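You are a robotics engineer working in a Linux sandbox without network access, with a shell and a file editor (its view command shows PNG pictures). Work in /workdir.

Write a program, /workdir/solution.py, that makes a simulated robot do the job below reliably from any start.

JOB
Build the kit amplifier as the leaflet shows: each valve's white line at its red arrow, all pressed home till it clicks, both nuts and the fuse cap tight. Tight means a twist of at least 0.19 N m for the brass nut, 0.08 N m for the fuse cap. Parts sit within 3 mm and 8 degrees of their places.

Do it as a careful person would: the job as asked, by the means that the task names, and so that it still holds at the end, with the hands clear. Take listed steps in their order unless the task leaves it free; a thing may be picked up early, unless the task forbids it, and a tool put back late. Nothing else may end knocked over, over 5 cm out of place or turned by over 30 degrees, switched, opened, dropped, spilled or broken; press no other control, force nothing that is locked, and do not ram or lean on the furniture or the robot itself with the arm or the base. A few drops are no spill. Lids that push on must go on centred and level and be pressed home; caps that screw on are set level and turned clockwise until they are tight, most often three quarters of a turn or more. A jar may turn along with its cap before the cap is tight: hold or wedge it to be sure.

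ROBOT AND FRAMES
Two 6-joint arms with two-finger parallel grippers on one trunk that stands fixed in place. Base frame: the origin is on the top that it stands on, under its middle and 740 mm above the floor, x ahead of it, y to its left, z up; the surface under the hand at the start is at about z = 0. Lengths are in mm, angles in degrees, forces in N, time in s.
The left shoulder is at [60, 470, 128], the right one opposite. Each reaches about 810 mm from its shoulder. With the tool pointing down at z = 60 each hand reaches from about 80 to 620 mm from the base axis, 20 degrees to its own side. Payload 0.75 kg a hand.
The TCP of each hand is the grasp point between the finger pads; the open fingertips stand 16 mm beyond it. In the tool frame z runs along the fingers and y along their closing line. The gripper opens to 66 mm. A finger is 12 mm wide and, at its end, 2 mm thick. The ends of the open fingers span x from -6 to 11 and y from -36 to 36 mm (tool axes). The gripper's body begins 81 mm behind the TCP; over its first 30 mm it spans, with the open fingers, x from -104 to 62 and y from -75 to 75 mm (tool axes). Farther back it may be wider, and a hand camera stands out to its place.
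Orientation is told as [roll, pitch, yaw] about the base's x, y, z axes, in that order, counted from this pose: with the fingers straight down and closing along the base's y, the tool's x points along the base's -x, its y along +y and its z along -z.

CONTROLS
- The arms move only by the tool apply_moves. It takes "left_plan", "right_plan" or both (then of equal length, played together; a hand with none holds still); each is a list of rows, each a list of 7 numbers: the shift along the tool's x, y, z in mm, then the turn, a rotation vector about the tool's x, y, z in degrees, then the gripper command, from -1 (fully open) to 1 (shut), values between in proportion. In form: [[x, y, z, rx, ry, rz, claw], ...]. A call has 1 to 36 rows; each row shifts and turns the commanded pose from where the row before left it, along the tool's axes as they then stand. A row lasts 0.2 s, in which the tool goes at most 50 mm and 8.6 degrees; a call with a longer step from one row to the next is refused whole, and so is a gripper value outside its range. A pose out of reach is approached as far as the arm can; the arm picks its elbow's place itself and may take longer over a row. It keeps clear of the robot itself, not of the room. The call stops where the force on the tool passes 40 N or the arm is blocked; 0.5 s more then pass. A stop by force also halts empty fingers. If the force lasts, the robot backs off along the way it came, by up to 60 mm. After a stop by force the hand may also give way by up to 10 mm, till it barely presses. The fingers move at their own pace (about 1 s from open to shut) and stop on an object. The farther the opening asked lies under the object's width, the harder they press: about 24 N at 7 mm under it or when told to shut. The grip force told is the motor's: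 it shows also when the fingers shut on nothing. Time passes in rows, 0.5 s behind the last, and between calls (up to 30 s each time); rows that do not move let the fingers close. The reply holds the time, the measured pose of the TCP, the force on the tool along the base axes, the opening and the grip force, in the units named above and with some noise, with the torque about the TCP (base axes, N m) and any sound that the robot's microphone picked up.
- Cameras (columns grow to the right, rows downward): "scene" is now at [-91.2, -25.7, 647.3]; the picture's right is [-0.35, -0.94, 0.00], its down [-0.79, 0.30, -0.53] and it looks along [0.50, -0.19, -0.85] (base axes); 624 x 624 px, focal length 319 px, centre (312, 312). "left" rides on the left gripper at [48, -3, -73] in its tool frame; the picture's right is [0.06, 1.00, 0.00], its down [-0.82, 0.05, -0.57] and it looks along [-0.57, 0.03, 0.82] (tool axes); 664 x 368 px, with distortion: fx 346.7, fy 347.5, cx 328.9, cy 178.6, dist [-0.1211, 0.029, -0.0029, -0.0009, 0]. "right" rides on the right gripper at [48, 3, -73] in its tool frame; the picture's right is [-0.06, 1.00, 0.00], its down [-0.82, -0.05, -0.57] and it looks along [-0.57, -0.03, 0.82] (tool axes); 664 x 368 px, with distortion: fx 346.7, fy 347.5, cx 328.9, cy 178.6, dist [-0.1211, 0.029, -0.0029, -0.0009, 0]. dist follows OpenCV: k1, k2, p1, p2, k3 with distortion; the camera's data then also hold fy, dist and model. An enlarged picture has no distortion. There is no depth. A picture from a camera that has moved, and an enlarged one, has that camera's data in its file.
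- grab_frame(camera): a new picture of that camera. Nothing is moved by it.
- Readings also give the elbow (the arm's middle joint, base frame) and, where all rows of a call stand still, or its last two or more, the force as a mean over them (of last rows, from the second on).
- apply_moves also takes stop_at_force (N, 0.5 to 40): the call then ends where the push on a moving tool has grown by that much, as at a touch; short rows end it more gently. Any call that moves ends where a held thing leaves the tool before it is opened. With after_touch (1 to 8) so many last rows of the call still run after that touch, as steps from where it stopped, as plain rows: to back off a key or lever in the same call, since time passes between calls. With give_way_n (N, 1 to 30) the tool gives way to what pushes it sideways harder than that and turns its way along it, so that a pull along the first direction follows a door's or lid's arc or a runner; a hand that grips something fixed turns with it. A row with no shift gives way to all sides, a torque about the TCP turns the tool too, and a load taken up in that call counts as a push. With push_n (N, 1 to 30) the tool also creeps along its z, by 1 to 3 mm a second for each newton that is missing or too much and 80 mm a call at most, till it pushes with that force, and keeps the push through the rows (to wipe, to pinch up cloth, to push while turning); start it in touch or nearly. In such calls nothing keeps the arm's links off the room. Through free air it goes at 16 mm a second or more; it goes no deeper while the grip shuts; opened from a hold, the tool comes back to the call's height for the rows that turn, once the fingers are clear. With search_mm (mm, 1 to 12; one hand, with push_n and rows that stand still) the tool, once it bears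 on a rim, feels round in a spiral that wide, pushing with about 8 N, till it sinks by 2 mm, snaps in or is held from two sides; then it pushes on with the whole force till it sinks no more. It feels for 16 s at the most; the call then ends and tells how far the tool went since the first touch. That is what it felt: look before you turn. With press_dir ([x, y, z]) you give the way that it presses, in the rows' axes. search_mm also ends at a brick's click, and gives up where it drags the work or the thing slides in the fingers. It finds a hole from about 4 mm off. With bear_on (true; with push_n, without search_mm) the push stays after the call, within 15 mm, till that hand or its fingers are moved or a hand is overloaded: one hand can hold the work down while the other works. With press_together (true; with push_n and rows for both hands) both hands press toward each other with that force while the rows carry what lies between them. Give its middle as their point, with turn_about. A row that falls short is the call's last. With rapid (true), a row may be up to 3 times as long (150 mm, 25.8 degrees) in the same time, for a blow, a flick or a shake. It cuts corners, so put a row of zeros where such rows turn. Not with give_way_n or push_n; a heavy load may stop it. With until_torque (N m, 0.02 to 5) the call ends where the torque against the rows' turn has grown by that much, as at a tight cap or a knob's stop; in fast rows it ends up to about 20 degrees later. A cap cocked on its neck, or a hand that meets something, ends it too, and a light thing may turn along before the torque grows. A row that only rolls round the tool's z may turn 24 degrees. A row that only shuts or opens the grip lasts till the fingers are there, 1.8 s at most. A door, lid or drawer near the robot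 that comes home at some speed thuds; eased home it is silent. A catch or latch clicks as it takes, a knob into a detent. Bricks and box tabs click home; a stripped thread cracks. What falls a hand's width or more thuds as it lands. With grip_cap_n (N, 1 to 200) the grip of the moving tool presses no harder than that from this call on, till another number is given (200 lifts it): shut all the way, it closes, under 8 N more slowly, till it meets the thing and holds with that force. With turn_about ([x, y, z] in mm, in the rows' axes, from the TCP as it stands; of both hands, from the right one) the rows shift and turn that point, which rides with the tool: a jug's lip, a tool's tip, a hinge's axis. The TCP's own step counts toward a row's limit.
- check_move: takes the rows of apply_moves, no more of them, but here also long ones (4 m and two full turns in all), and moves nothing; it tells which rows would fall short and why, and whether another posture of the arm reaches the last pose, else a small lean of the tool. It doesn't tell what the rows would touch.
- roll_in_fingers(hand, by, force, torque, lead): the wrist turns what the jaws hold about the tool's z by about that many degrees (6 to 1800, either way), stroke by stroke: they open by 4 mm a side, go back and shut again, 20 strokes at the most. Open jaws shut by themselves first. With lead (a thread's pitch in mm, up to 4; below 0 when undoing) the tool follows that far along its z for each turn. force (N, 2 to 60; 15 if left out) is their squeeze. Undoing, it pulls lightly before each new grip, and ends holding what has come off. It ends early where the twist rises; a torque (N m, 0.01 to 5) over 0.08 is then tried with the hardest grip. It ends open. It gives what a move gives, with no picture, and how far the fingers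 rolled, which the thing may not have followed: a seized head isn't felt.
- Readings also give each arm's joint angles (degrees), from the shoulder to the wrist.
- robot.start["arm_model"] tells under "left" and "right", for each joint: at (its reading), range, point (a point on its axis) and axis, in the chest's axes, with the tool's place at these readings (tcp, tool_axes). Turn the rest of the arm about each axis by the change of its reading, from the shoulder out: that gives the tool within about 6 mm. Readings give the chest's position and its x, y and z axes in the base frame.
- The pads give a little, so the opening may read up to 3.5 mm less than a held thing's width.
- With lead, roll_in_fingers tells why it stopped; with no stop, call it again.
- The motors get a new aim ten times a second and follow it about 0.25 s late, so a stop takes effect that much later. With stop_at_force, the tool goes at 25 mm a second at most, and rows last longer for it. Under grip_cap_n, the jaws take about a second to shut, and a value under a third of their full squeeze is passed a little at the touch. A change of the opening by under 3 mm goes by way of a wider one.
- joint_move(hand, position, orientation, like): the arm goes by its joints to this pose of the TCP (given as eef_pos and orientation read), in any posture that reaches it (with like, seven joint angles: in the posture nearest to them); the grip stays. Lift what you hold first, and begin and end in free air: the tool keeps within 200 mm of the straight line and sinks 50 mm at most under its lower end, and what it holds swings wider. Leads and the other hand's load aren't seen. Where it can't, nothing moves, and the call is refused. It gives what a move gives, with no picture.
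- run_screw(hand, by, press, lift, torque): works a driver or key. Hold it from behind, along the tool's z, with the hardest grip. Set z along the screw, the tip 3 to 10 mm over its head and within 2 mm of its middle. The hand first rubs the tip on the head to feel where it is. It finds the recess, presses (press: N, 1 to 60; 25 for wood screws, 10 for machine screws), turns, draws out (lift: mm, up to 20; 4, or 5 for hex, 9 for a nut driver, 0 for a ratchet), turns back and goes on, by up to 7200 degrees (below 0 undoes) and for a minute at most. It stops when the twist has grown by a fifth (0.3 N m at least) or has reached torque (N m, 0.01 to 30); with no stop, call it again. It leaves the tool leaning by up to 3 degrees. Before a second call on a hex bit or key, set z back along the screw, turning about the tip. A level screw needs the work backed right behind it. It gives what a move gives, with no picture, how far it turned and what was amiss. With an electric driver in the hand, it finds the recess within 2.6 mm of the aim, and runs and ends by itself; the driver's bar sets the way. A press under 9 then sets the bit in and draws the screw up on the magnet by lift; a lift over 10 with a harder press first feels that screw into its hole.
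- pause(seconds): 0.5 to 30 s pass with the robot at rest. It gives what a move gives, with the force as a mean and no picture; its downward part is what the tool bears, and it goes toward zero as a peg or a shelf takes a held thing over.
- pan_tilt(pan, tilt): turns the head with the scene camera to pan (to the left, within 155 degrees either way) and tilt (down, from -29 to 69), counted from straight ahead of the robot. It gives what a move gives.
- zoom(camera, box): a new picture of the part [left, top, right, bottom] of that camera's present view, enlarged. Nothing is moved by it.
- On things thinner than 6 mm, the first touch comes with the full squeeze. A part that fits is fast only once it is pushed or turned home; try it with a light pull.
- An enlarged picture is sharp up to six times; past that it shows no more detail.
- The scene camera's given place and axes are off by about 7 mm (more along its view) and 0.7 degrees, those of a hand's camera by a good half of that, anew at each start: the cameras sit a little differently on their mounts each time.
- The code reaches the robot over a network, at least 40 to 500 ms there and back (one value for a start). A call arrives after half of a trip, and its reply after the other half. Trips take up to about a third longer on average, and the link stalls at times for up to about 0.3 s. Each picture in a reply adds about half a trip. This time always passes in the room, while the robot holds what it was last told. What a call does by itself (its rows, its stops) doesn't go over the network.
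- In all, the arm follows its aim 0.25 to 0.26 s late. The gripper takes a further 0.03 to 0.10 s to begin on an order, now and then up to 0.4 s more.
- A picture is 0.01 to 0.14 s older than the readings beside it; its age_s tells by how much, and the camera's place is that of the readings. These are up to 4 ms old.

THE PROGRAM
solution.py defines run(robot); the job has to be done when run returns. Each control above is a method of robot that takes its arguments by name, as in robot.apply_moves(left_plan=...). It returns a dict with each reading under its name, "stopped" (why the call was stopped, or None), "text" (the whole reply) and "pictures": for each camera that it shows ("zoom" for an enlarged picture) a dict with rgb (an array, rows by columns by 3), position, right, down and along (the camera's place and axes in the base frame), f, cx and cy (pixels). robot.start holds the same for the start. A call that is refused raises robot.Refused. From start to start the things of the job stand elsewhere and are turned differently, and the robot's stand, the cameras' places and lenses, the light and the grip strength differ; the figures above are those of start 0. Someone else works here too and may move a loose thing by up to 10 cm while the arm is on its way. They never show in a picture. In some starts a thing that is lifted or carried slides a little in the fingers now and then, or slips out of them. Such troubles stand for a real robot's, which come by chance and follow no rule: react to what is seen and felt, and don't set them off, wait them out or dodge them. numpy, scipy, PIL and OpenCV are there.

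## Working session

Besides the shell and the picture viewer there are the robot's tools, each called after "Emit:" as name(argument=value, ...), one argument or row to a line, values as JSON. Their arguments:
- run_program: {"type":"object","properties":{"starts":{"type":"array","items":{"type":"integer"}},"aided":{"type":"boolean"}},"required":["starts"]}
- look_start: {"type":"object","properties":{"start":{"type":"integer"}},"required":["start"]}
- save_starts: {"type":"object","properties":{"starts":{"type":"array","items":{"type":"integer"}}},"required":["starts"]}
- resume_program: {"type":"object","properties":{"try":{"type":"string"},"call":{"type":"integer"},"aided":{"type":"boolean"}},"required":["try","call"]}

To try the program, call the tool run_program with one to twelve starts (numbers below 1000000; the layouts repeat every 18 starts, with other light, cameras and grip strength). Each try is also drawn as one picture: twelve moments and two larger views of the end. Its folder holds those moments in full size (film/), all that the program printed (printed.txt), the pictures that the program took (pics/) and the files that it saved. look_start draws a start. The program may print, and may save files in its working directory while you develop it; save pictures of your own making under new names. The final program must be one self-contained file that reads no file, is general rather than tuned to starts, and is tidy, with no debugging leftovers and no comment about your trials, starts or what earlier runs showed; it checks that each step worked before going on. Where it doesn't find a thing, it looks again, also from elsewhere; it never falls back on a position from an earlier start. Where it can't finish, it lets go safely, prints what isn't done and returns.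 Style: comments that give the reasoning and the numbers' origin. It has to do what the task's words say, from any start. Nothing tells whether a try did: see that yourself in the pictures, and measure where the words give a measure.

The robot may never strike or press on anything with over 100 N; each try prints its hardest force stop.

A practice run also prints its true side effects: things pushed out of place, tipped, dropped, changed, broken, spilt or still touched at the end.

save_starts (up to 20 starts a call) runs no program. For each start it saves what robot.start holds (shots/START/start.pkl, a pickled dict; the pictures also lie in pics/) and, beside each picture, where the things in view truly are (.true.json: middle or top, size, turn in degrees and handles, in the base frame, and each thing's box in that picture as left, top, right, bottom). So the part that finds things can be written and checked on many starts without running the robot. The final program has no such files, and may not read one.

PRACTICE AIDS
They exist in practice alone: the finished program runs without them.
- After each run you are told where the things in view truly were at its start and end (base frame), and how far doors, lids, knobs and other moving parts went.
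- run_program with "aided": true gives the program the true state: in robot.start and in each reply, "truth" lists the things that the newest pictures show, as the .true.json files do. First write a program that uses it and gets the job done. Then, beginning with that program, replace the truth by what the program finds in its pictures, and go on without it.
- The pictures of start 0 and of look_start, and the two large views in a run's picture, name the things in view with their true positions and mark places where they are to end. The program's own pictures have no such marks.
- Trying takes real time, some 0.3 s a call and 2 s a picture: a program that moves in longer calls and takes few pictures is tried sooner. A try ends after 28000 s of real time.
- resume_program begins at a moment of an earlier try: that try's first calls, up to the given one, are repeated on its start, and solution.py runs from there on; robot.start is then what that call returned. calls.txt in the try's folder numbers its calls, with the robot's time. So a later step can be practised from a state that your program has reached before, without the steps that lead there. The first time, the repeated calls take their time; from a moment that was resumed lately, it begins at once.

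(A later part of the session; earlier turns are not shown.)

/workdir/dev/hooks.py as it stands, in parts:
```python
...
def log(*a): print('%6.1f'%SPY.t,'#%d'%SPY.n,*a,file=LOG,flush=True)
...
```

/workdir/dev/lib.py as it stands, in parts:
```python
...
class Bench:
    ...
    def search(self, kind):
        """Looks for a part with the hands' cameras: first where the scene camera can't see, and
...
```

```bash
cd /workdir && cat > tmp/s3.py <<'E'
import glob,re,collections,numpy as np
np.set_printoptions(precision=1,suppress=True,linewidth=200)
Hh=collections.defaultdict(list); Y=collections.defaultdict(list)
for f in sorted(glob.glob('runs/02[5-7]*/log.txt')+glob.glob('runs/03*/log.txt')):
    kind=None; last=None; searched=False
    for l in open(f):
        m=re.search(r'MOUNT ([a-z ]+) \[',l)
        if m: kind=m[1]
        m=re.search(r'press 6  \[([^\]]+)\]',l)
        if m: last=float(m[1].split()[2]); searched=''
        if 'search_mm' in l: searched='S'
        m=re.search(r'inserted (\w+).*lean (\d+)',l)
        if m and last is not None: Hh[kind].append((last,m[1][0]+searched,int(m[2]))); last=None
        m=re.search(r'END ([a-z ]+) true-mine \[([^\]]+)\] yaw (\S+) tilt (\S+)',l)
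        if m and np.linalg.norm(np.array(m[2].split(),float))<20: Y[m[1]].append((np.linalg.norm(np.array(m[2].split(),float)),float(m[3]),float(m[4]),f[5:17]))
for k,v in Hh.items(): v=sorted(v); print(k,len(v),np.percentile([x[0] for x in v],[10,50,90]),v[:5],v[-3:])
for k,v in Y.items():
    a=np.array([x[:3] for x in v]); print(k,len(v),'off',np.sort(a[:,0])[-4:],'tilt',np.sort(a[:,2])[-4:],'yaw',np.sort(abs(a[:,1]))[-6:] if 'valve' in k and 'shield' not in k or 'knob' in k else '')
E
python3 tmp/s3.py; sed -n '/PICK pointer knob/,$p' runs/031_start183/log.txt | grep -v END | cut -c1-200 | head -50
```

```text
transformer 81 [-0.2  1.2 30.1] [(-15.7, 'FS', 13), (-8.4, 'FS', 8), (-1.5, 'T', 9), (-1.4, 'T', 0), (-1.1, 'T', 15)] [(32.6, 'FS', 2), (34.5, 'FS', 2), (38.6, 'FS', 7)]
brass nut 52 [-1.3  0.2  1.7] [(-3.0, 'TS', 2), (-2.7, 'FS', 10), (-1.7, 'T', 12), (-1.6, 'T', 0), (-1.6, 'T', 0)] [(2.5, 'FS', 13), (2.7, 'FS', 2), (3.7, 'FS', 4)]
fuse 34 [-1.9 -0.3  0.9] [(-3.9, 'FS', 1), (-2.6, 'FS', 1), (-2.3, 'T', 0), (-2.1, 'T', 1), (-1.6, 'T', 1)] [(1.0, 'T', 1), (1.0, 'T', 1), (1.1, 'T', 1)]
fuse cap 27 [-2.  -1.  -0.4] [(-2.7, 'FS', 27), (-2.2, 'T', 1), (-2.1, 'T', 1), (-2.0, 'T', 12), (-2.0, 'T', 26)] [(-0.3, 'T', 2), (-0.2, 'T', 0), (0.2, 'T', 1)]
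transformer 54 off [1.4 1.4 1.4 2.4] tilt [  0.   0.   0. 180.] yaw 
brass nut 48 off [1.5 1.5 1.7 1.7] tilt [0. 0. 0. 0.] yaw 
capacitor 50 off [2.5 2.5 2.6 2.7] tilt [3. 4. 4. 4.] yaw 
rectifier valve 24 off [1.1 1.1 1.1 1.2] tilt [0. 0. 0. 0.] yaw [1. 1. 1. 1. 2. 2.]
small valve 48 off [1.4 1.4 1.4 1.4] tilt [0. 0. 0. 0.] yaw [2. 2. 2. 2. 3. 3.]
valve shield 48 off [1. 1. 1. 1.] tilt [  0.   0.   0. 180.] yaw 
power valve 48 off [1.5 1.5 1.6 1.9] tilt [0. 0. 0. 0.] yaw [1. 1. 1. 1. 1. 2.]
fuse 7 off [0.1 0.1 0.9 1.2] tilt [0. 0. 0. 0.] yaw 
fuse cap 25 off [1.1 1.2 1.7 1.8] tilt [0. 0. 0. 0.] yaw 
pointer knob 20 off [1.2 1.2 1.3 1.4] tilt [0. 0. 0. 0.] yaw [3. 3. 4. 5. 6. 6.]
1937.5 #1158 PICK pointer knob left at [445.1 117.3   9.3] lean 0 tilt 0 open 45.0 score 0.81
1951.2 #1161    look locate 0.79 moved(tool) [-1.3  0.2  0. ] turn 0.0 w 44.6 true-mine [-60.8  80.    0.5] yaw -158 tilt 0 z [0.0, 19.0]
1951.2 #1161 PICK pointer knob left at [444.1 116.5   9.3] lean 0 tilt 0 open 45.0 score 0.81
1953.3 #1163    look locate 0.79 moved(tool) [-0.5 -0.3 -0. ] turn 0.0 w 44.6 true-mine [-60.2  79.9   0.5] yaw -77 tilt 0 z [0.0, 19.0]
1964.7 #1171 MOUNT pointer knob [-30. -66.]
1969.2 #1173    look check_hold 0.67 moved(tool) [0.8 0.4 0.1] turn 1.4 w 27.1 no truth
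1969.2 #1173    hold [ 0.5  0.2  0.1 -0.6  1.3  2.8] no truth
1969.2 #1174    chassis left sup 0.73 hits 47 [ 1.8  0.1  0.9 -0.  -0.  -0.2]  (False,) False
1977.5 #1179      dip(5) -4.5 miss [-0.2 -0.4] [-0.4 -1.1  6.8 -0.5  0.8  0.2] F [-0.9, 4.2, -2.2] [-0.08, -0.09, 0.0] w 27.1 
1979.6 #1180       [apply_moves] heard: snap
1979.6 #1180      lower -2 [-0.2 -1.   0.1 -0.  -0.4  0. ] F [-2.1, 5.0, -1.8] [-0.29, -0.06, 0.04] w 27.1 
1979.6 #1180    inserted True ['snap', 'snap', 'snap'] tool lean 1
1982.6 #1183    chassis left sup 0.76 hits 55 [ 2.  -0.2  0.4  0.  -0.1 -0.1]  () 
1982.6 #1184    look confirm 0.74 moved(tool) [-0.5 -0.4 -0.1] turn 0.8 w 44.9 no truth
1982.6 #1184    mounted no truth likeness 0.73
1982.6 #1184 PICK pointer knob left at [382.9 196.6   9.4] lean 0 tilt 0 open 45.0 score 0.87
1989.9 #1186    look locate 0.80 moved(tool) [ 1.5 -1.5  0. ] turn 0.0 w 44.9 true-mine [ 2.4 -1.9  0.5] yaw -158 tilt 0 z [0.0, 19.0]
1989.9 #1186 PICK pointer knob left at [380.8 196.8   9.3] lean 0 tilt 12 open 45.0 score 0.87
1993.7 #1188    look locate 0.74 moved(tool) [-0.4 -0.   0.1] turn 0.0 w 44.9 true-mine [ 2.6 -1.6  0.5] yaw 1 tilt 0 z [0.0, 19.0]
2003.6 #1195 MOUNT pointer knob [ 30. -66.]
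2009.0 #1197    look check_hold 0.60 moved(tool) [-0.3  0.3 -0.1] turn 0.7 w 26.9 true-mine [ 0.3 -1.2 -2.1] yaw -2 tilt 0 z [71.0, 90.0]
2009.0 #1197    hold [-0.4  0.1 -0.1 -1.2  0.4 -3.2] true-mine [ 0.3 -1.2 -2.1] yaw -5 tilt 0 z [71.0, 90.0]
2009.0 #1198    chassis left sup 0.78 hits 44 [-1.   0.7  0.9  0.  -0.1  0.1]  (False,) False
2017.7 #1203      dip(5) -0.2 miss [0.2 0.5] [-0.7 -1.  11.1 -0.3  0.7  0.1] F [-2.4, 2.3, -0.1] [-0.11, -0.01, 0.02] w 26.9 
2019.5 #1204      nudge 4.3 [-0.5 -1.2  3.6 -0.5  1.1  0.1] F [-1.8, 3.0, -3.2] [-0.26, -0.04, 0.03] w 26.9 
2021.4 #1205       [apply_moves] heard: snap
2021.4 #1205      lower -2 [-0.3 -1.3  1.6  0.1 -0.2 -0.2] F [-0.8, -0.8, 0.8] [0.11, 0.05, 0.04] w 26.9 
2021.4 #1205    inserted True ['snap', 'snap', 'snap'] tool lean 13
2024.6 #1208    chassis left sup 0.88 hits 64 [-0.9  0.8  0.3  0.   0.   0. ]  () 
2024.6 #1209    look confirm 0.69 moved(tool) [-0.3  0.3 -0.5] turn 0.7 w 45.2 true-mine [-0.4 -0.   0.1] yaw -6 tilt 0 z [53.0, 72.0]
2024.6 #1209    mounted true-mine [0.  0.  0.6] yaw -6 tilt 0 z [53.0, 72.0] likeness 0.66
```

```bash
cd /workdir; ls; wc -l src/*
```

```text
build.py
dev
mont.py
pics
runs
shots
solution.py
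src
start0
tmp
   139 src/10_geometry.py
   237 src/20_edges.py
    87 src/30_chassis.py
   139 src/35_parts.py
    58 src/37_furniture.py
   395 src/38_finding.py
   428 src/40_arm.py
    83 src/50_room.py
   344 src/60_bench.py
   304 src/70_plan.py
   481 src/75_handling.py
   176 src/80_job.py
  2871 total
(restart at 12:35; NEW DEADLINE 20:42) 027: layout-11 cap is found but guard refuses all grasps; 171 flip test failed
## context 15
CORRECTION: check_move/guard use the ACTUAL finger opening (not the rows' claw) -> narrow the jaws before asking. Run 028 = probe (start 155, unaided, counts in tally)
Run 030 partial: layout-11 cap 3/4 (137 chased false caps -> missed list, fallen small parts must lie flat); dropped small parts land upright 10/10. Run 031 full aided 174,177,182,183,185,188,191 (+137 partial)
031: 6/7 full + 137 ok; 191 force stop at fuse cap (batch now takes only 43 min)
```

```bash
cd /workdir; cat src/75_handling*
```

```text
# ---------------------------------------------------------------------------------------------
# Taking, showing, plugging in and screwing down
# ---------------------------------------------------------------------------------------------

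# The samples of an enlarged picture share the shape's own errors, so a spread has to be ten
# times tighter to keep its weight against them.
ENLARGED = 0.1
LATCHED = CAPACITOR, RECTIFIER, SMALL_VALVE, SHIELD, POWER_VALVE, JEWEL, KNOB
# Where a hole is tried for, along the tool's x and y. It takes a part from about 1.4 mm off, and
# a part's foot is least well known along x, the way it can swing between the pads.
ASIDES = (0, 0), (1.6, 0), (-1.6, 0), (0, 1.5), (0, -1.5), (3.6, 0), (-3.6, 0)
# The degrees that a part turns till it bears, its thread's pitch, and what counts as tight in N m.
THREADS = {NUT: (2160, 1.0, 0.19), FUSE_CAP: (720, 1.5, 0.08)}


class Handler:
    """What one arm does with parts."""

    def __init__(self, bench, arm):
        self.bench, self.arm = bench, arm

    @property
    def held(self):
        return self.arm.pose @ self.arm.hold

    def tool_for(self, pose):
        return pose @ inverse(self.arm.hold)

    def approach(self, tool, before):
        """Travels to just before a tool pose. If the hand doesn't get there, later plans avoid it."""
        self.arm.barred.append(tool)
        self.bench.travel(self.arm, before)
        self.arm.barred.pop()

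    def close_look(self, part, pose, spread, reach, camera=None):
        """An enlarged picture of a part that should be within reach mm of a pose, and its fit."""
        view = self.bench.look(camera or self.arm.name, put(pose, part.kind.points), reach + 4)
        return view, recognised(view, part.kind, pose, spread, self.bench.solids(part), reach)

    @staticmethod
    def follow_pointer(view, seen):
        """Turns a knob's pose to its pointer; returns whether that showed."""
        degrees = pointer_turn(view, seen.pose) if seen.kind is KNOB else None
        if degrees is not None:
            seen.pose = seen.pose @ turn(2, degrees)
        return degrees is not None

    # Taking

    def locate(self, part):
        """Looks at a loose part from close by; returns whether it lies much as was thought."""
        bench, kind = self.bench, part.kind
        spread = ENLARGED * np.array((6, 6, 0.5, 0.2, 0.2, 0.1) if part.upright else (4, 4, 4, 4, 4, 0.1))
        view, seen = self.close_look(part, part.pose, spread, 12)
        if lean(part.pose) > 40:
            seen.pose = rested(kind, seen.pose, view.eye, bench.supports())
        if not part.upright and seen.score < 0.52:
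            # From afar a fallen part may have been taken for lying otherwise.
            whole, zone = bench.glance(self.arm), np.repeat(part.centre[:2], 2) + (-50, 50, -50, 50)
            score = sighting([whole], kind, seen.pose, FALLEN, bench.solids(part)).score
            for other in find_parts([whole], {kind: 1}, zone, bench.supports(), bench.racks,
                                    bench.parts(part), bench.level(part.centre)):
                seen = other if other.score > score + 0.05 or seen.score < 0.36 else seen
        if part.upright and seen.score < 0.55 and kind in FLAT_TOPPED:
            other = recognised(view, kind, on_head(kind, part.pose), spread, bench.solids(part), 12)
            seen = other if other.score > max(seen.score + 0.1, 0.55) else seen
        if seen.score < (0.5 if part.doubtful else 0.36):
            self.seek_nearby(part, glimpsed=seen.score > 0.2)
            raise Trouble(f"the {kind.name} is not where it was seen")
        part.marked |= self.follow_pointer(view, seen)
        change = untwist(inverse(part.pose) @ seen.pose)
        part.pose = seen.pose
        return length(change[:3]) < 7 and length(change[3:]) < 10

    def seek_nearby(self, part, glimpsed):
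        """Looks round for a part that may have been moved. What has shown a little like it at the
        old place gets one more look, from another side, and is then known as something else."""
        bench, kind = self.bench, part.kind
        again = any(other is kind and length(at - part.centre) < 20 for other, at in bench.missed)
        bench.missed.append((kind, part.centre))
        bench.loose.remove(part)
        if again:
            bench.lookalikes.append(part)
        zone = np.repeat(part.centre[:2], 2) + (-120, 120, -120, 120)
        found = not part.doubtful and bench.adopt([bench.glance(self.arm)], {kind: 1}, zone)
        if not found and not again:
            (bench.loose if glimpsed else bench.lookalikes).append(part)

    def pick(self, part, grasp, opening):
        """Takes a part up. Returns False, hands empty, if its grasp has to be chosen anew."""
        bench, arm, kind = self.bench, self.arm, part.kind
        bench.take_turn(arm)
        arm.set_opening(opening)
        self.approach(part.pose @ grasp, backed(part.pose @ grasp, standoff(kind, grasp)))
        if not self.locate(part):
            return False
        tool = part.pose @ grasp
        if not arm.permits(tool, lift_off(arm, tool)):
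            arm.barred.append(tool)
            return False
        arm.line(backed(tool, standoff(kind, grasp) - 7), 8)
        arm.settle(backed(tool, standoff(kind, grasp) - 7), 1.3)
        arm.line(tool, 6)
        arm.settle(tool, 1.0)
        if kind is FUSE and not part.upright:
            # The fingertips have to reach under its middle, 3 mm over the table: they touch that.
            arm.nudge_down(2)
        arm.jaws(0)
        # The pads centre the part between them; along and across them it stays where it was.
        miss = untwist(inverse(tool) @ arm.pose)
        arm.load, arm.hold = part, shift(-miss[0], 0, -miss[2]) @ inverse(grasp)
        self.feel_hold()
        pops = list(arm.pops)
        arm.line(lift_off(arm, arm.pose), 6)
        # A part that is taken out of a socket pops, as it should.
        arm.pops = pops
        self.feel_hold()
        part.strained = not part.upright
        if part.strained:
            self.check_hold()
        return True

    def holds(self):
        """The pads give by up to 3.5 mm; a part that is caught askew reads wider."""
        arm = self.arm
        return -5 < arm.width - girth(arm.load.kind, inverse(arm.hold)) < 6 and arm.width > 2

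    def feel_hold(self):
        if not self.holds():
            raise Trouble(f"the fingers do not hold the {self.arm.load.kind.name}")

    def hold_spread(self, loose):
        """The covariance of a held part's pose. Between the soft pads it can slide along x and z
        and tip about x and y."""
        about = inverse(self.arm.hold) @ shift(z=8)
        _, slopes = derivative(lambda x: untwist(about @ twist(x) @ inverse(about)), np.zeros(6))
        spread = ENLARGED * (np.array([2, 0.8, 1.5, 3, 4, 0.3]) + np.repeat([loose, 0], 3))
        return slopes @ np.diag(spread ** 2) @ slopes.T

    def check_hold(self):
        """Sees how the part lies in the fingers. It may have slid down, or have been pushed up.
        Held level, pressed on or caught by its edge, it may also have swung far about the pads.
        Things behind it can look alike, most of all through glass, so the farther off a fit lies,
        the better it has to be. The fingers hide the fuse."""
        self.feel_hold()
        arm, part, spread = self.arm, self.arm.load, self.hold_spread(0)
        if part.kind is FUSE:
            return
        view, shifted = self.close_look(part, self.held, spread, 7)
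        solids, pads = self.bench.solids(part), arm.pose @ shift(z=10)
        unmoved = sighting([view], part.kind, self.held, spread, solids)
        slides = range(-15 if part.strained else -3, 19, 3)
        seen, _ = max([(unmoved, 0), (shifted, 0.03 * length(shifted.centre - unmoved.centre)),
                       *regripped(view, part.kind, self.held, pads, slides, spread, solids)],
                      key=lambda fit: fit[0].score - fit[1])
        # A large, opaque part scores 0.57 and more where it truly is.
        if seen.score < (0.55 if part.kind in (TRANSFORMER, CAPACITOR, SHIELD) else 0.45 * part.strained):
            view, hold = self.bench.look(arm.name), inverse(pads) @ self.held
            swung = max((recognised(view, part.kind, pads @ turn(1, swing) @ shift(z=slide) @ hold, spread, solids, 5)
                         for swing in range(-78, 79, 12) for slide in (0, 10, 20)[:1 if part.kind in BASES else 3]),
                        key=lambda part: part.score)
            seen = swung if swung.score > max(seen.score + 0.08, 0.45) else seen
        if seen.score > 0.35:
            part.marked |= self.follow_pointer(view, seen)
            arm.hold = inverse(arm.pose) @ seen.pose

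    def find_line(self):
        """Turns a valve before the scene camera till two views agree on its white line.

        A gleam on the base looks like the line, but doesn't turn with the valve. One that is held
        at a steep slant can't be turned round, and is looked at after its next grasp.
        """
        bench, arm, part = self.bench, self.arm, self.arm.load
        if angle(arm.hold[:3, 2], -EZ) > 50:
            return
        poses = shift(260, np.sign(arm.shoulder[1]) * 230, 190) @ SPINS
        facings = np.array([heading(put(inverse(pose), bench.overview.eye)) for pose in poses])
        costs = bench.strain(arm, self.tool_for(poses))
        costs += abs(joints(arm.shoulder, self.tool_for(poses))[:, 5] - arm.q[5]) / 100
        contrasts, guess, part.marked = np.zeros((0, 360)), 270 if part.marked else None, False
        trusted = False
        while np.isfinite(costs).any() and angle(arm.hold[:3, 2], -EZ) < 65:
            if guess is None:
                unseen = np.isnan(contrasts).all(0)
                wanted = -(unseen & (abs(wrap(DEGREES - facings[:, None])) < 45)).sum(1) / 10
            else:
                wanted = (wrap(facings - guess) / 15) ** 2
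            k = np.nanargmin(costs + wanted)
            costs[abs(wrap(facings - facings[k])) < 25] = np.inf
            bench.travel(arm, self.tool_for(poses[k]))
            if not trusted:
                self.check_hold()
            self.feel_hold()
            view, seen = self.close_look(part, self.held, self.hold_spread(2), 8, "scene")
            trusted = seen.score > 0.33 and length((seen.pose - self.held)[:3, 3]) < 5
            if seen.score > 0.25:
                contrasts = np.vstack([contrasts, line_contrast(view, part.kind, seen.pose)])
                guess, confirmed = agreed_line(contrasts)
                if confirmed:
                    arm.hold, part.marked = arm.hold @ turn(2, guess + 90), True
                    return

    # Putting down

    def lower(self, pose, height, step):
        self.arm.line(self.tool_for(lifted(pose, height)), step, touching=True)

    def dip(self, pose, below, within=0.5):
        """Lets the held part's foot down through a pose, from 4 mm above; returns its height."""
        return self.arm.dip(self.tool_for(pose), self.arm.hold[:3, 3], 4, below, within)

    def let_go(self, opening):
        """Opens before anything else moves: the latches give way to a light pull."""
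        arm = self.arm
        distance = standoff(arm.load.kind, inverse(arm.hold))
        arm.jaws(opening)
        arm.load = None
        arm.line(backed(arm.pose, distance), 9)

    def set_down(self, pose):
        bench, arm, part = self.bench, self.arm, self.arm.load
        self.approach(self.tool_for(pose), self.tool_for(lifted(pose, 15)))
        self.check_hold()
        opening = Planner(bench, part.kind).table(arm, pose, inverse(arm.hold)[None, None], 15, part)[1]
        # The arm is soft: aiming 3 mm too low rests the part with a few newtons.
        self.dip(pose, 3, 2)
        self.feel_hold()
        part.pose = shift(*(self.held - pose)[:2, 3]) @ pose
        part.laid_out += not part.upright
        self.let_go(max(opening[0, 0], arm.width + 8))

    # Mounting

    def sight_chassis(self):
        """The chassis as this hand sees it from where it is. The fingers and the parts hide much
        of it, so a poorer fit will do as long as it agrees with what is known."""
        bench, arm = self.bench, self.arm
        view = bench.look(arm.name)
        hiding = [arm.load.kind.solid(self.held)] if arm.load else []
        for wide in (False, True):
            fit = bench.fit_chassis(view, wide, learn=False, hiding=hiding)
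            off = length(untwist(inverse(bench.chassis) @ fit.pose)[:3])
            if fit.sound and off < 12 or fit.support > 0.28 and fit.hits > 14 and off < 3:
                return fit.pose
            if fit.count < 50:
                return bench.chassis
        raise Trouble("the chassis is not where it was seen")

    def wring(self, seat):
        """Works a tight plug home with small turns to and fro, which take over its friction. A
        leaning hand gives way sideways under the push and cants the plug, so each round aims
        against what the last one showed of that."""
        arm, lead, first = self.arm, np.zeros(2), len(self.arm.sounds)
        for _ in range(7):
            before = (self.held - seat)[:3, 3]
            if before[2] < -3 or "snap" in arm.sounds[first:] or not arm.synced:
                return
            lead = np.clip(lead - 0.7 * before[:2] * (length(before[:2]) > 2), -6, 6)
            goal = shift(*lead, before[2] - 1.5 * arm.give) @ seat
            arm.follow([arm.reach(self.tool_for(goal @ turn(2, degrees)))
                        for degrees in (6, 12, 6, 0, -6, -12, -6, 0)], touching=True)
            after = (self.held - seat)[:3, 3]
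            if before[2] - after[2] < 0.7 and (length(after[:2]) < 2.5 or after[2] > 7):
                return

    def insert(self, seat, place, may_search):
        """Lowers the held part over each rim and presses it home; returns whether it got there.

        A part that catches on a rim is tried all round the aim, with a light touch each time. The
        robot's own search comes last, as it can make a tall part swing in the fingers.
        """
        def height():
            return (self.held - seat)[2, 3]

        def heard(sound):
            return sound in arm.sounds[first:]

        def feel_in():
            reply = arm.press(8, 2, search_mm=5)
            return "two sides" in (reply["stopped"] or "") and length((self.held - seat)[:2, 3]) < 4

        def past(rim):
            return height() < rim - 2.5 or heard("snap")

        def coax(level):
            """Pushes on lightly, for as long as the part follows, till its foot is below a level."""
            for _ in range(6):
                before = height()
                if before < level or heard("snap") or not arm.synced:
                    return
                arm.nudge_down(min(before - level, 2.5) + 2)
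                if before - height() < 0.7:
                    return

        arm, kind, first = self.arm, place.kind, len(self.arm.sounds)
        arm.load.strained = True
        for rim in place.rims:
            for aside in ASIDES if arm.synced else ():
                aim = shift(*aside[0] * arm.pose[:2, 0] + aside[1] * arm.pose[:2, 1]) @ seat
                self.dip(lifted(aim, rim), min(4.5, arm.give))
                if kind is CAPACITOR and not heard("snap"):
                    self.wring(aim)
                else:
                    coax(rim - 2.5)
                if length((self.held - aim)[:2, 3]) > 9:
                    # It slides off something, so it can't lie in the fingers as was thought.
                    return False
                if past(rim) or not arm.synced:
                    seat = aim
                    break
                if height() > rim + 2:
                    # It bears on the rim sooner than it should, so it hangs lower in the fingers.
                    arm.hold = inverse(arm.pose) @ lifted(self.held, rim - height())
                arm.undip(3)
            else:
                if arm.synced and may_search:
                    self.dip(lifted(seat, rim), min(3, arm.give))
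            if not past(rim) and not (may_search and (feel_in() or past(rim))):
                return False
        if kind is SHIELD and arm.synced and not heard("snap"):
            self.lower(seat, 1.5, 2)
        if kind is SHIELD and heard("pop") and height() < 6:
            # It has rocked its valve loose, which has to click again before the shield does.
            return True
        if arm.synced and not heard("snap"):
            self.lower(seat, -2.5, 2 if rim < 20 else 4)
        for _ in range(4):
            before = height()
            if heard("snap"):
                break
            arm.press(11 if kind in LATCHED else 6)
            if before - height() < 2:
                break
        if kind not in LATCHED:
            # A part that has slid in the fingers is home at another height: then its hole tells.
            return -2.5 < height() < 2.5 or feel_in() and height() < 8
        if not heard("snap"):
            feel_in()
        if not heard("snap"):
            arm.press(16)
        arm.load.clicked = heard("snap")
        return arm.load.clicked

    def mount(self, place):
        """Puts the held part in its place. Returns False, still holding it, if it has swung in the
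        fingers, so that its way has to be chosen anew."""
        bench, arm, part, kind = self.bench, self.arm, self.arm.load, place.kind
        grasps = (SPINS @ inverse(arm.hold))[None]
        costs, openings = Planner(bench, kind).at_place(arm, place, grasps, part)
        k = 0 if kind in KEYED else costs.argmin()
        clear, planned = place.rims[0] + 10, arm.hold
        bench.travel(arm, self.tool_for(lifted(bench.chassis @ place.seat @ SPINS[k], clear)))
        for attempt in range(3):
            self.check_hold()
            if angle(arm.hold[:3, 2], planned[:3, 2]) > 14:
                return False
            seat = self.sight_chassis() @ place.seat @ SPINS[k]
            if self.insert(seat, place, attempt > (kind is FUSE)):
                break
            self.lower(seat, clear, 5)
            arm.sync()
            if not self.holds():
                # It may have stayed behind because it was on its thread after all.
                break
        else:
            raise Trouble(f"the {kind.name} does not go home")
        self.let_go(max(openings[0, k], girth(kind, inverse(arm.hold)) + 5))
        self.confirm(part, place)
        return True

    def confirm(self, part, place):
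        """Counts a part that was let go as mounted if it is seen to stand at its place."""
        bench, kind = self.bench, part.kind
        part.pose = bench.chassis @ place.seat
        bench.fit_chassis(bench.look(self.arm.name), hiding=[part.solid])
        part.pose = seat = bench.chassis @ place.seat
        spread = ENLARGED * np.array([1.5, 1.5, 1.5, 4, 4, 0.1])
        view, seen = self.close_look(part, seat, spread, 4)
        if kind is FUSE and view.sample(view.project(put(seen.pose, 32 * EZ)), view.rgb).mean() < 30:
            # The empty holder's hole has the outline of the fuse's end, but that reads 50 and more.
            seen.score = 0.0
        off = put(inverse(seat), seen.centre) * (1, 1, 0)
        if kind in (CAPACITOR, *BASES) and seen.score > 0.45 and length(off) > 1.9 + 0.5 * part.reseats:
            # A latch also takes a tall part that leans, with its middle near the 3 mm allowed.
            part.pose = seat @ twist(np.r_[0, 0, 0, np.degrees(np.cross(EZ, off) / kind.middle[2])])
            part.reseats += 1
            raise Trouble(f"the {kind.name} stands askew")
        if seen.score < 0.4 and not part.clicked and kind not in (FUSE, *BASES):
            other = perched(view, kind, seat, bench.solids(part))
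            if other.score > 0.55 and lean(other.pose) > 8:
                part.pose = other.pose
                raise Trouble(f"the {kind.name} leans on a rim")
        bench.loose.remove(part)
        if seen.score < 0.3 and not part.clicked:
            bench.lost[kind] = part.centre
            raise Trouble(f"the {kind.name} is not at its place")
        part.place, part.seat = place, place.seat
        bench.mounted.append(part)

    def press_home(self, part, grasp):
        """Presses on a mounted part with the fingertips: on a shield's rim, else on its middle.
        Returns how far above its seat it then is."""
        bench, arm, pops = self.bench, self.arm, list(self.arm.pops)
        bench.take_turn(arm)
        bench.travel(arm, lifted(bench.chassis @ part.seat @ grasp, 18))
        tool = self.sight_chassis() @ part.seat @ grasp
        arm.set_opening(24.5 if part.kind is SHIELD else 0)
        # The least drag at the top can lever a part out of its latch: hence the shoulder alone.
        # If it pops all the same, the next push takes it in again.
        for depth in (6, 6, 8, 8, 11):
            first = len(arm.sounds)
            arm.sync()
            height = arm.dip(tool, 16 * EZ, 13, depth)
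            arm.undip(16)
            sounds = [sound for sound in arm.sounds[first:] if sound in ("snap", "pop")]
            part.clicked = sounds[-1] == "snap" if sounds else part.clicked
            if part.clicked:
                arm.pops = pops
                break
        return height

    def tighten(self, part, grasp, span, opening):
        """Screws a part down, stroke by stroke. Returns False if it isn't there to be gripped.

        The torque reads to 0.02 N m, so the aim is three times that above what counts as tight.
        """
        def tool(degrees, distance=0.0):
            return backed(pose @ turn(2, -degrees) @ grasp, distance)

        bench, arm, pose = self.bench, self.arm, self.bench.chassis @ part.seat
        (needed, pitch, tight), clear = THREADS[part.kind], standoff(part.kind, grasp)
        first, best, limit = 0.0, 0.0, max(part.turned, needed) + 360
        bench.take_turn(arm)
        arm.set_opening(opening)
        bench.travel(arm, tool(0, clear))
        # The wrist's own friction shows in its torque: that is felt in free air first.
        friction = np.mean([*map(arm.wind, arm.leading([arm.reach(tool(d, clear)) for d in range(3, 18, 3)]))])
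        while True:
            # The chassis may have slid under the last stroke, and the hand may face away from it.
            seen = self.close_look(part, pose, ENLARGED * np.array([2, 2, 0.5, 0.2, 0.2, 0.1]), 5)[1]
            if seen.score > 0.4:
                pose = shift(*(seen.pose - pose)[:2, 3]) @ pose
            arm.line(tool(first), 8)
            arm.settle(tool(first), 0.7)
            arm.jaws(0)
            if abs(arm.width - girth(part.kind, grasp)) > 5:
                return False
            gone, most = self.stroke(part, grasp, span - first, friction + tight + 0.06)
            part.turned, best = part.turned + gone, max(best, most - friction)
            part.seat = lifted(part.place.seat, -pitch * min(part.turned, needed) / 360)
            pose = lifted(pose, (bench.chassis @ part.seat - pose)[2, 3])
            arm.jaws(opening)
            arm.line(backed(arm.pose, clear), 9)
            if best > tight + 0.06 or part.turned > limit:
                break
            # The nut has eight flats: the next grip meets it just as this one did.
            last, first = first + gone, (first + gone) % 45 * (span > 80)
            arm.follow([arm.reach(tool(d, clear)) for d in np.linspace(last, first, int(gone / 22.5) + 3)])
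        bench.calibration.loosen_chassis()
        if best < tight + 0.02:
            raise Trouble(f"the {part.kind.name} does not get tight")
        return True

    def stroke(self, part, grasp, span, torque):
        """Turns a gripped part clockwise, pressing lightly, till the wrist bears a torque; returns
        the degrees gone and the most that it bore.

        On a part that is tight the pads slip and roll off it, dragging the chassis along. So the
        torque is read after each step, and the steps are short where it may be about to rise.
        """
        arm, near = self.arm, THREADS[part.kind][0] - 200 - part.turned
        about = lifted(arm.pose @ inverse(grasp), -1.5)
        degrees = [d for d in np.arange(7.5, span + 1, 7.5) if d % 45 == 0 or d > min(near, span - 7.5)]
        commands, most = arm.leading([arm.reach(about @ turn(2, -d) @ grasp) for d in degrees]), 0.0
        for gone, command in zip(degrees, commands):
            most = max(most, arm.wind(command))
            if most > torque or length((arm.pose @ inverse(grasp) - about)[:2, 3]) > 3.5:
                break
        return gone, most
```

```bash
cd /workdir; cat src/80_job*
```

```text
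# ---------------------------------------------------------------------------------------------
# The job
# ---------------------------------------------------------------------------------------------

def steps():
    """The leaflet's steps in their order: a kind of part and its places."""
    listed = [(TRANSFORMER, STUDS, 50, [108]), (NUT, STUDS, 99.8, [108]),
              (CAPACITOR, CAPACITOR_SOCKETS, 50.5, [58.7]), (RECTIFIER, [RECTIFIER_SOCKET], 50.5, [60.7]),
              (SMALL_VALVE, SMALL_SOCKETS, 50.5, [57.7]), (SHIELD, SMALL_SOCKETS, 50, [108, 57.7]),
              (POWER_VALVE, POWER_SOCKETS, 50.5, [60.7]), (FUSE, [FUSE_HOLDER], 54, [68]),
              (FUSE_CAP, [FUSE_HOLDER], 63, [86, 68]), (JEWEL, [LAMP], 51.5, [59.7]), (KNOB, SHAFTS, 53, [64.3])]
    return [Step(kind, [Place(kind, at, foot, rims) for at in places]) for kind, places, foot, rims in listed]


class Step:
    """The places still to be filled with a kind of part, and the mounted parts that are still to
    be screwed down or pressed home."""

    def __init__(self, kind, places):
        self.kind, self.places, self.slack = kind, places, []

    @property
    def done(self):
        return not self.places and not self.slack


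class Job:
    def __init__(self, robot):
        self.bench, self.steps = Bench(robot), steps()
        # A sum that fails, as a fit with nothing to go on does, is met like any other trouble.
        self.mishaps = Trouble, robot.Refused, ArithmeticError, LookupError, TypeError, ValueError

    def build(self):
        self.bench.calibrate()
        self.bench.survey()
        for step in self.steps:
            self.bench.whim, troubles, upset = 0.0, 0, False
            while not step.done:
                try:
                    if upset:
                        self.recover(step)
                    upset = False
                    self.advance(step)
                except self.mishaps as trouble:
                    print(f"{step.kind.name}: {trouble}")
                    self.bench.whim, troubles, upset = troubles, troubles + 1, True
                    if troubles > 11:
                        return

    def withdraw(self):
        """Leaves both hands empty and out of the way, and tells what isn't done."""
        left = [step for step in self.steps if not step.done]
        for arm in self.bench.arms:
            for _ in range(3):
                try:
                    if left:
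                        self.empty(arm, left[0])
                    self.bench.park(arm)
                    break
                except self.mishaps as trouble:
                    print(f"{arm.name} hand: {trouble}")
        for step in left:
            print(f"Not done: {step.kind.name}")

    def advance(self, step):
        """Makes a mounted part fast, or else mounts the next."""
        bench, kind = self.bench, step.kind
        if step.slack:
            self.make_fast(step.slack[0], step)
        else:
            if not any(part.kind is kind for part in bench.loose):
                bench.search(kind)
            parts = [part for part in bench.loose if part.kind is kind]
            part, place, way = Planner(bench, kind).choose(parts, step.places)
            self.deliver(part, place, way)
            step.places.remove(place)
            # A shield can rock its valve loose unheard, since only a call's last sound is told.
            covered = [other for other in bench.mounted if other.kind is SMALL_VALVE
                       and kind is SHIELD and length((other.seat - part.seat)[:2, 3]) < 1]
            if kind in THREADS or kind in LATCHED and not part.clicked:
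                step.slack += covered + [part]
            step.slack += covered
        for arm in bench.arms if not step.slack else ():
            # What has popped isn't told, so all that stood near is pressed, the shields first.
            near = [part for part in bench.parts() if part in bench.mounted and part.kind in LATCHED
                    and any(length((part.centre - at)[:2]) < 70 for at in arm.pops)]
            step.slack += sorted(near, key=lambda part: part.kind is not SHIELD)
            arm.pops = []

    def make_fast(self, part, step):
        """Screws a mounted part down or presses it home, with the hand that does so best."""
        bench = self.bench
        bench.parts()
        planner = Planner(bench, part.kind)
        plan = planner.stroke if part.kind in THREADS else planner.prod
        (cost, *how), arm = min(((plan(arm, part), arm) for arm in bench.arms), key=lambda way: way[0][0])
        if cost > 100:
            raise Trouble(f"no hand can get at the {part.kind.name}")
        if part.kind in THREADS:
            height, seated = 0.0, Handler(bench, arm).tighten(part, *how)
        else:
            height = Handler(bench, arm).press_home(part, *how)
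            seated = part.clicked or height < 3 and (part.kind not in KEYED or part.kind is not step.kind)
        if not seated and part.kind is not step.kind:
            raise Trouble(f"the {part.kind.name} has come out")
        step.slack.pop(0)
        if not seated:
            # It is gone, stands on a rim, or its key is turned: it has to be put in anew.
            bench.mounted.remove(part)
            bench.loose.append(Part(part.kind, lifted(part.pose, height)))
            bench.lost[part.kind] = part.centre
            step.places.append(part.place)
            raise Trouble(f"the {part.kind.name} is not seated")

    def deliver(self, part, place, way):
        """Takes a part to its place, by way of the table where it needs another hand or grasp."""
        bench, kind = self.bench, part.kind
        for moves in range(16):
            if np.isinf(way[0]) or moves > 9 and not way[1].load:
                break
            _, arm, grasp, opening, stand = way
            handler = Handler(bench, arm)
            if not arm.load:
                if handler.pick(part, grasp, opening) and kind in BASES:
                    handler.find_line()
            elif stand is not None:
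                handler.set_down(stand)
            elif handler.mount(place):
                return
            direct = not arm.load or part.marked or kind not in KEYED
            way = Planner(bench, kind).best(part, place, [arm] if arm.load else bench.arms, direct)
        if not part.upright and all(arm.load is not part for arm in bench.arms):
            # What was taken for a fallen part may be something else.
            bench.loose.remove(part)
            bench.lookalikes.append(part)
        raise Trouble("no way is found to take it to its place")

    def recover(self, step):
        """Empties the hands and maps the table anew."""
        for arm in self.bench.arms:
            self.empty(arm, step)
        self.bench.survey()

    def empty(self, arm, step):
        """Puts down what a hand still holds, and draws the open hand back."""
        bench, handler, part = self.bench, Handler(self.bench, arm), arm.load
        if part and handler.holds():
            arm.rise(20)
            planner = Planner(bench, part.kind)
            way = planner.best(part, step.places[0], [arm], direct=False)
            if np.isfinite(way[0]):
                return handler.set_down(way[4])
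            # With no good way, it is at least taken to a bare spot and lowered till it bears.
            for spot, _ in planner.likely_spots(part.kind.height, arm.pose[:3, 3])[:1]:
                lowest = put(handler.held, part.kind.points)[:, 2].min()
                with contextlib.suppress(Trouble):
                    bench.travel(arm, shift(*(spot - handler.held)[:2, 3], 20 - lowest) @ arm.pose)
            for _ in range(2):
                arm.press(4, 25)
        if part:
            bench.loose.remove(part)
            bench.lost[part.kind], arm.load = handler.held[:3, 3], None
        if arm.claw == 1:
            arm.jaws(arm.width + 14)
            arm.line(backed(arm.pose, 35), 9)


def run(robot):
    job = Job(robot)
    try:
        job.build()
    except job.mishaps as trouble:
        print(f"Stopping: {trouble}")
    job.withdraw()
```

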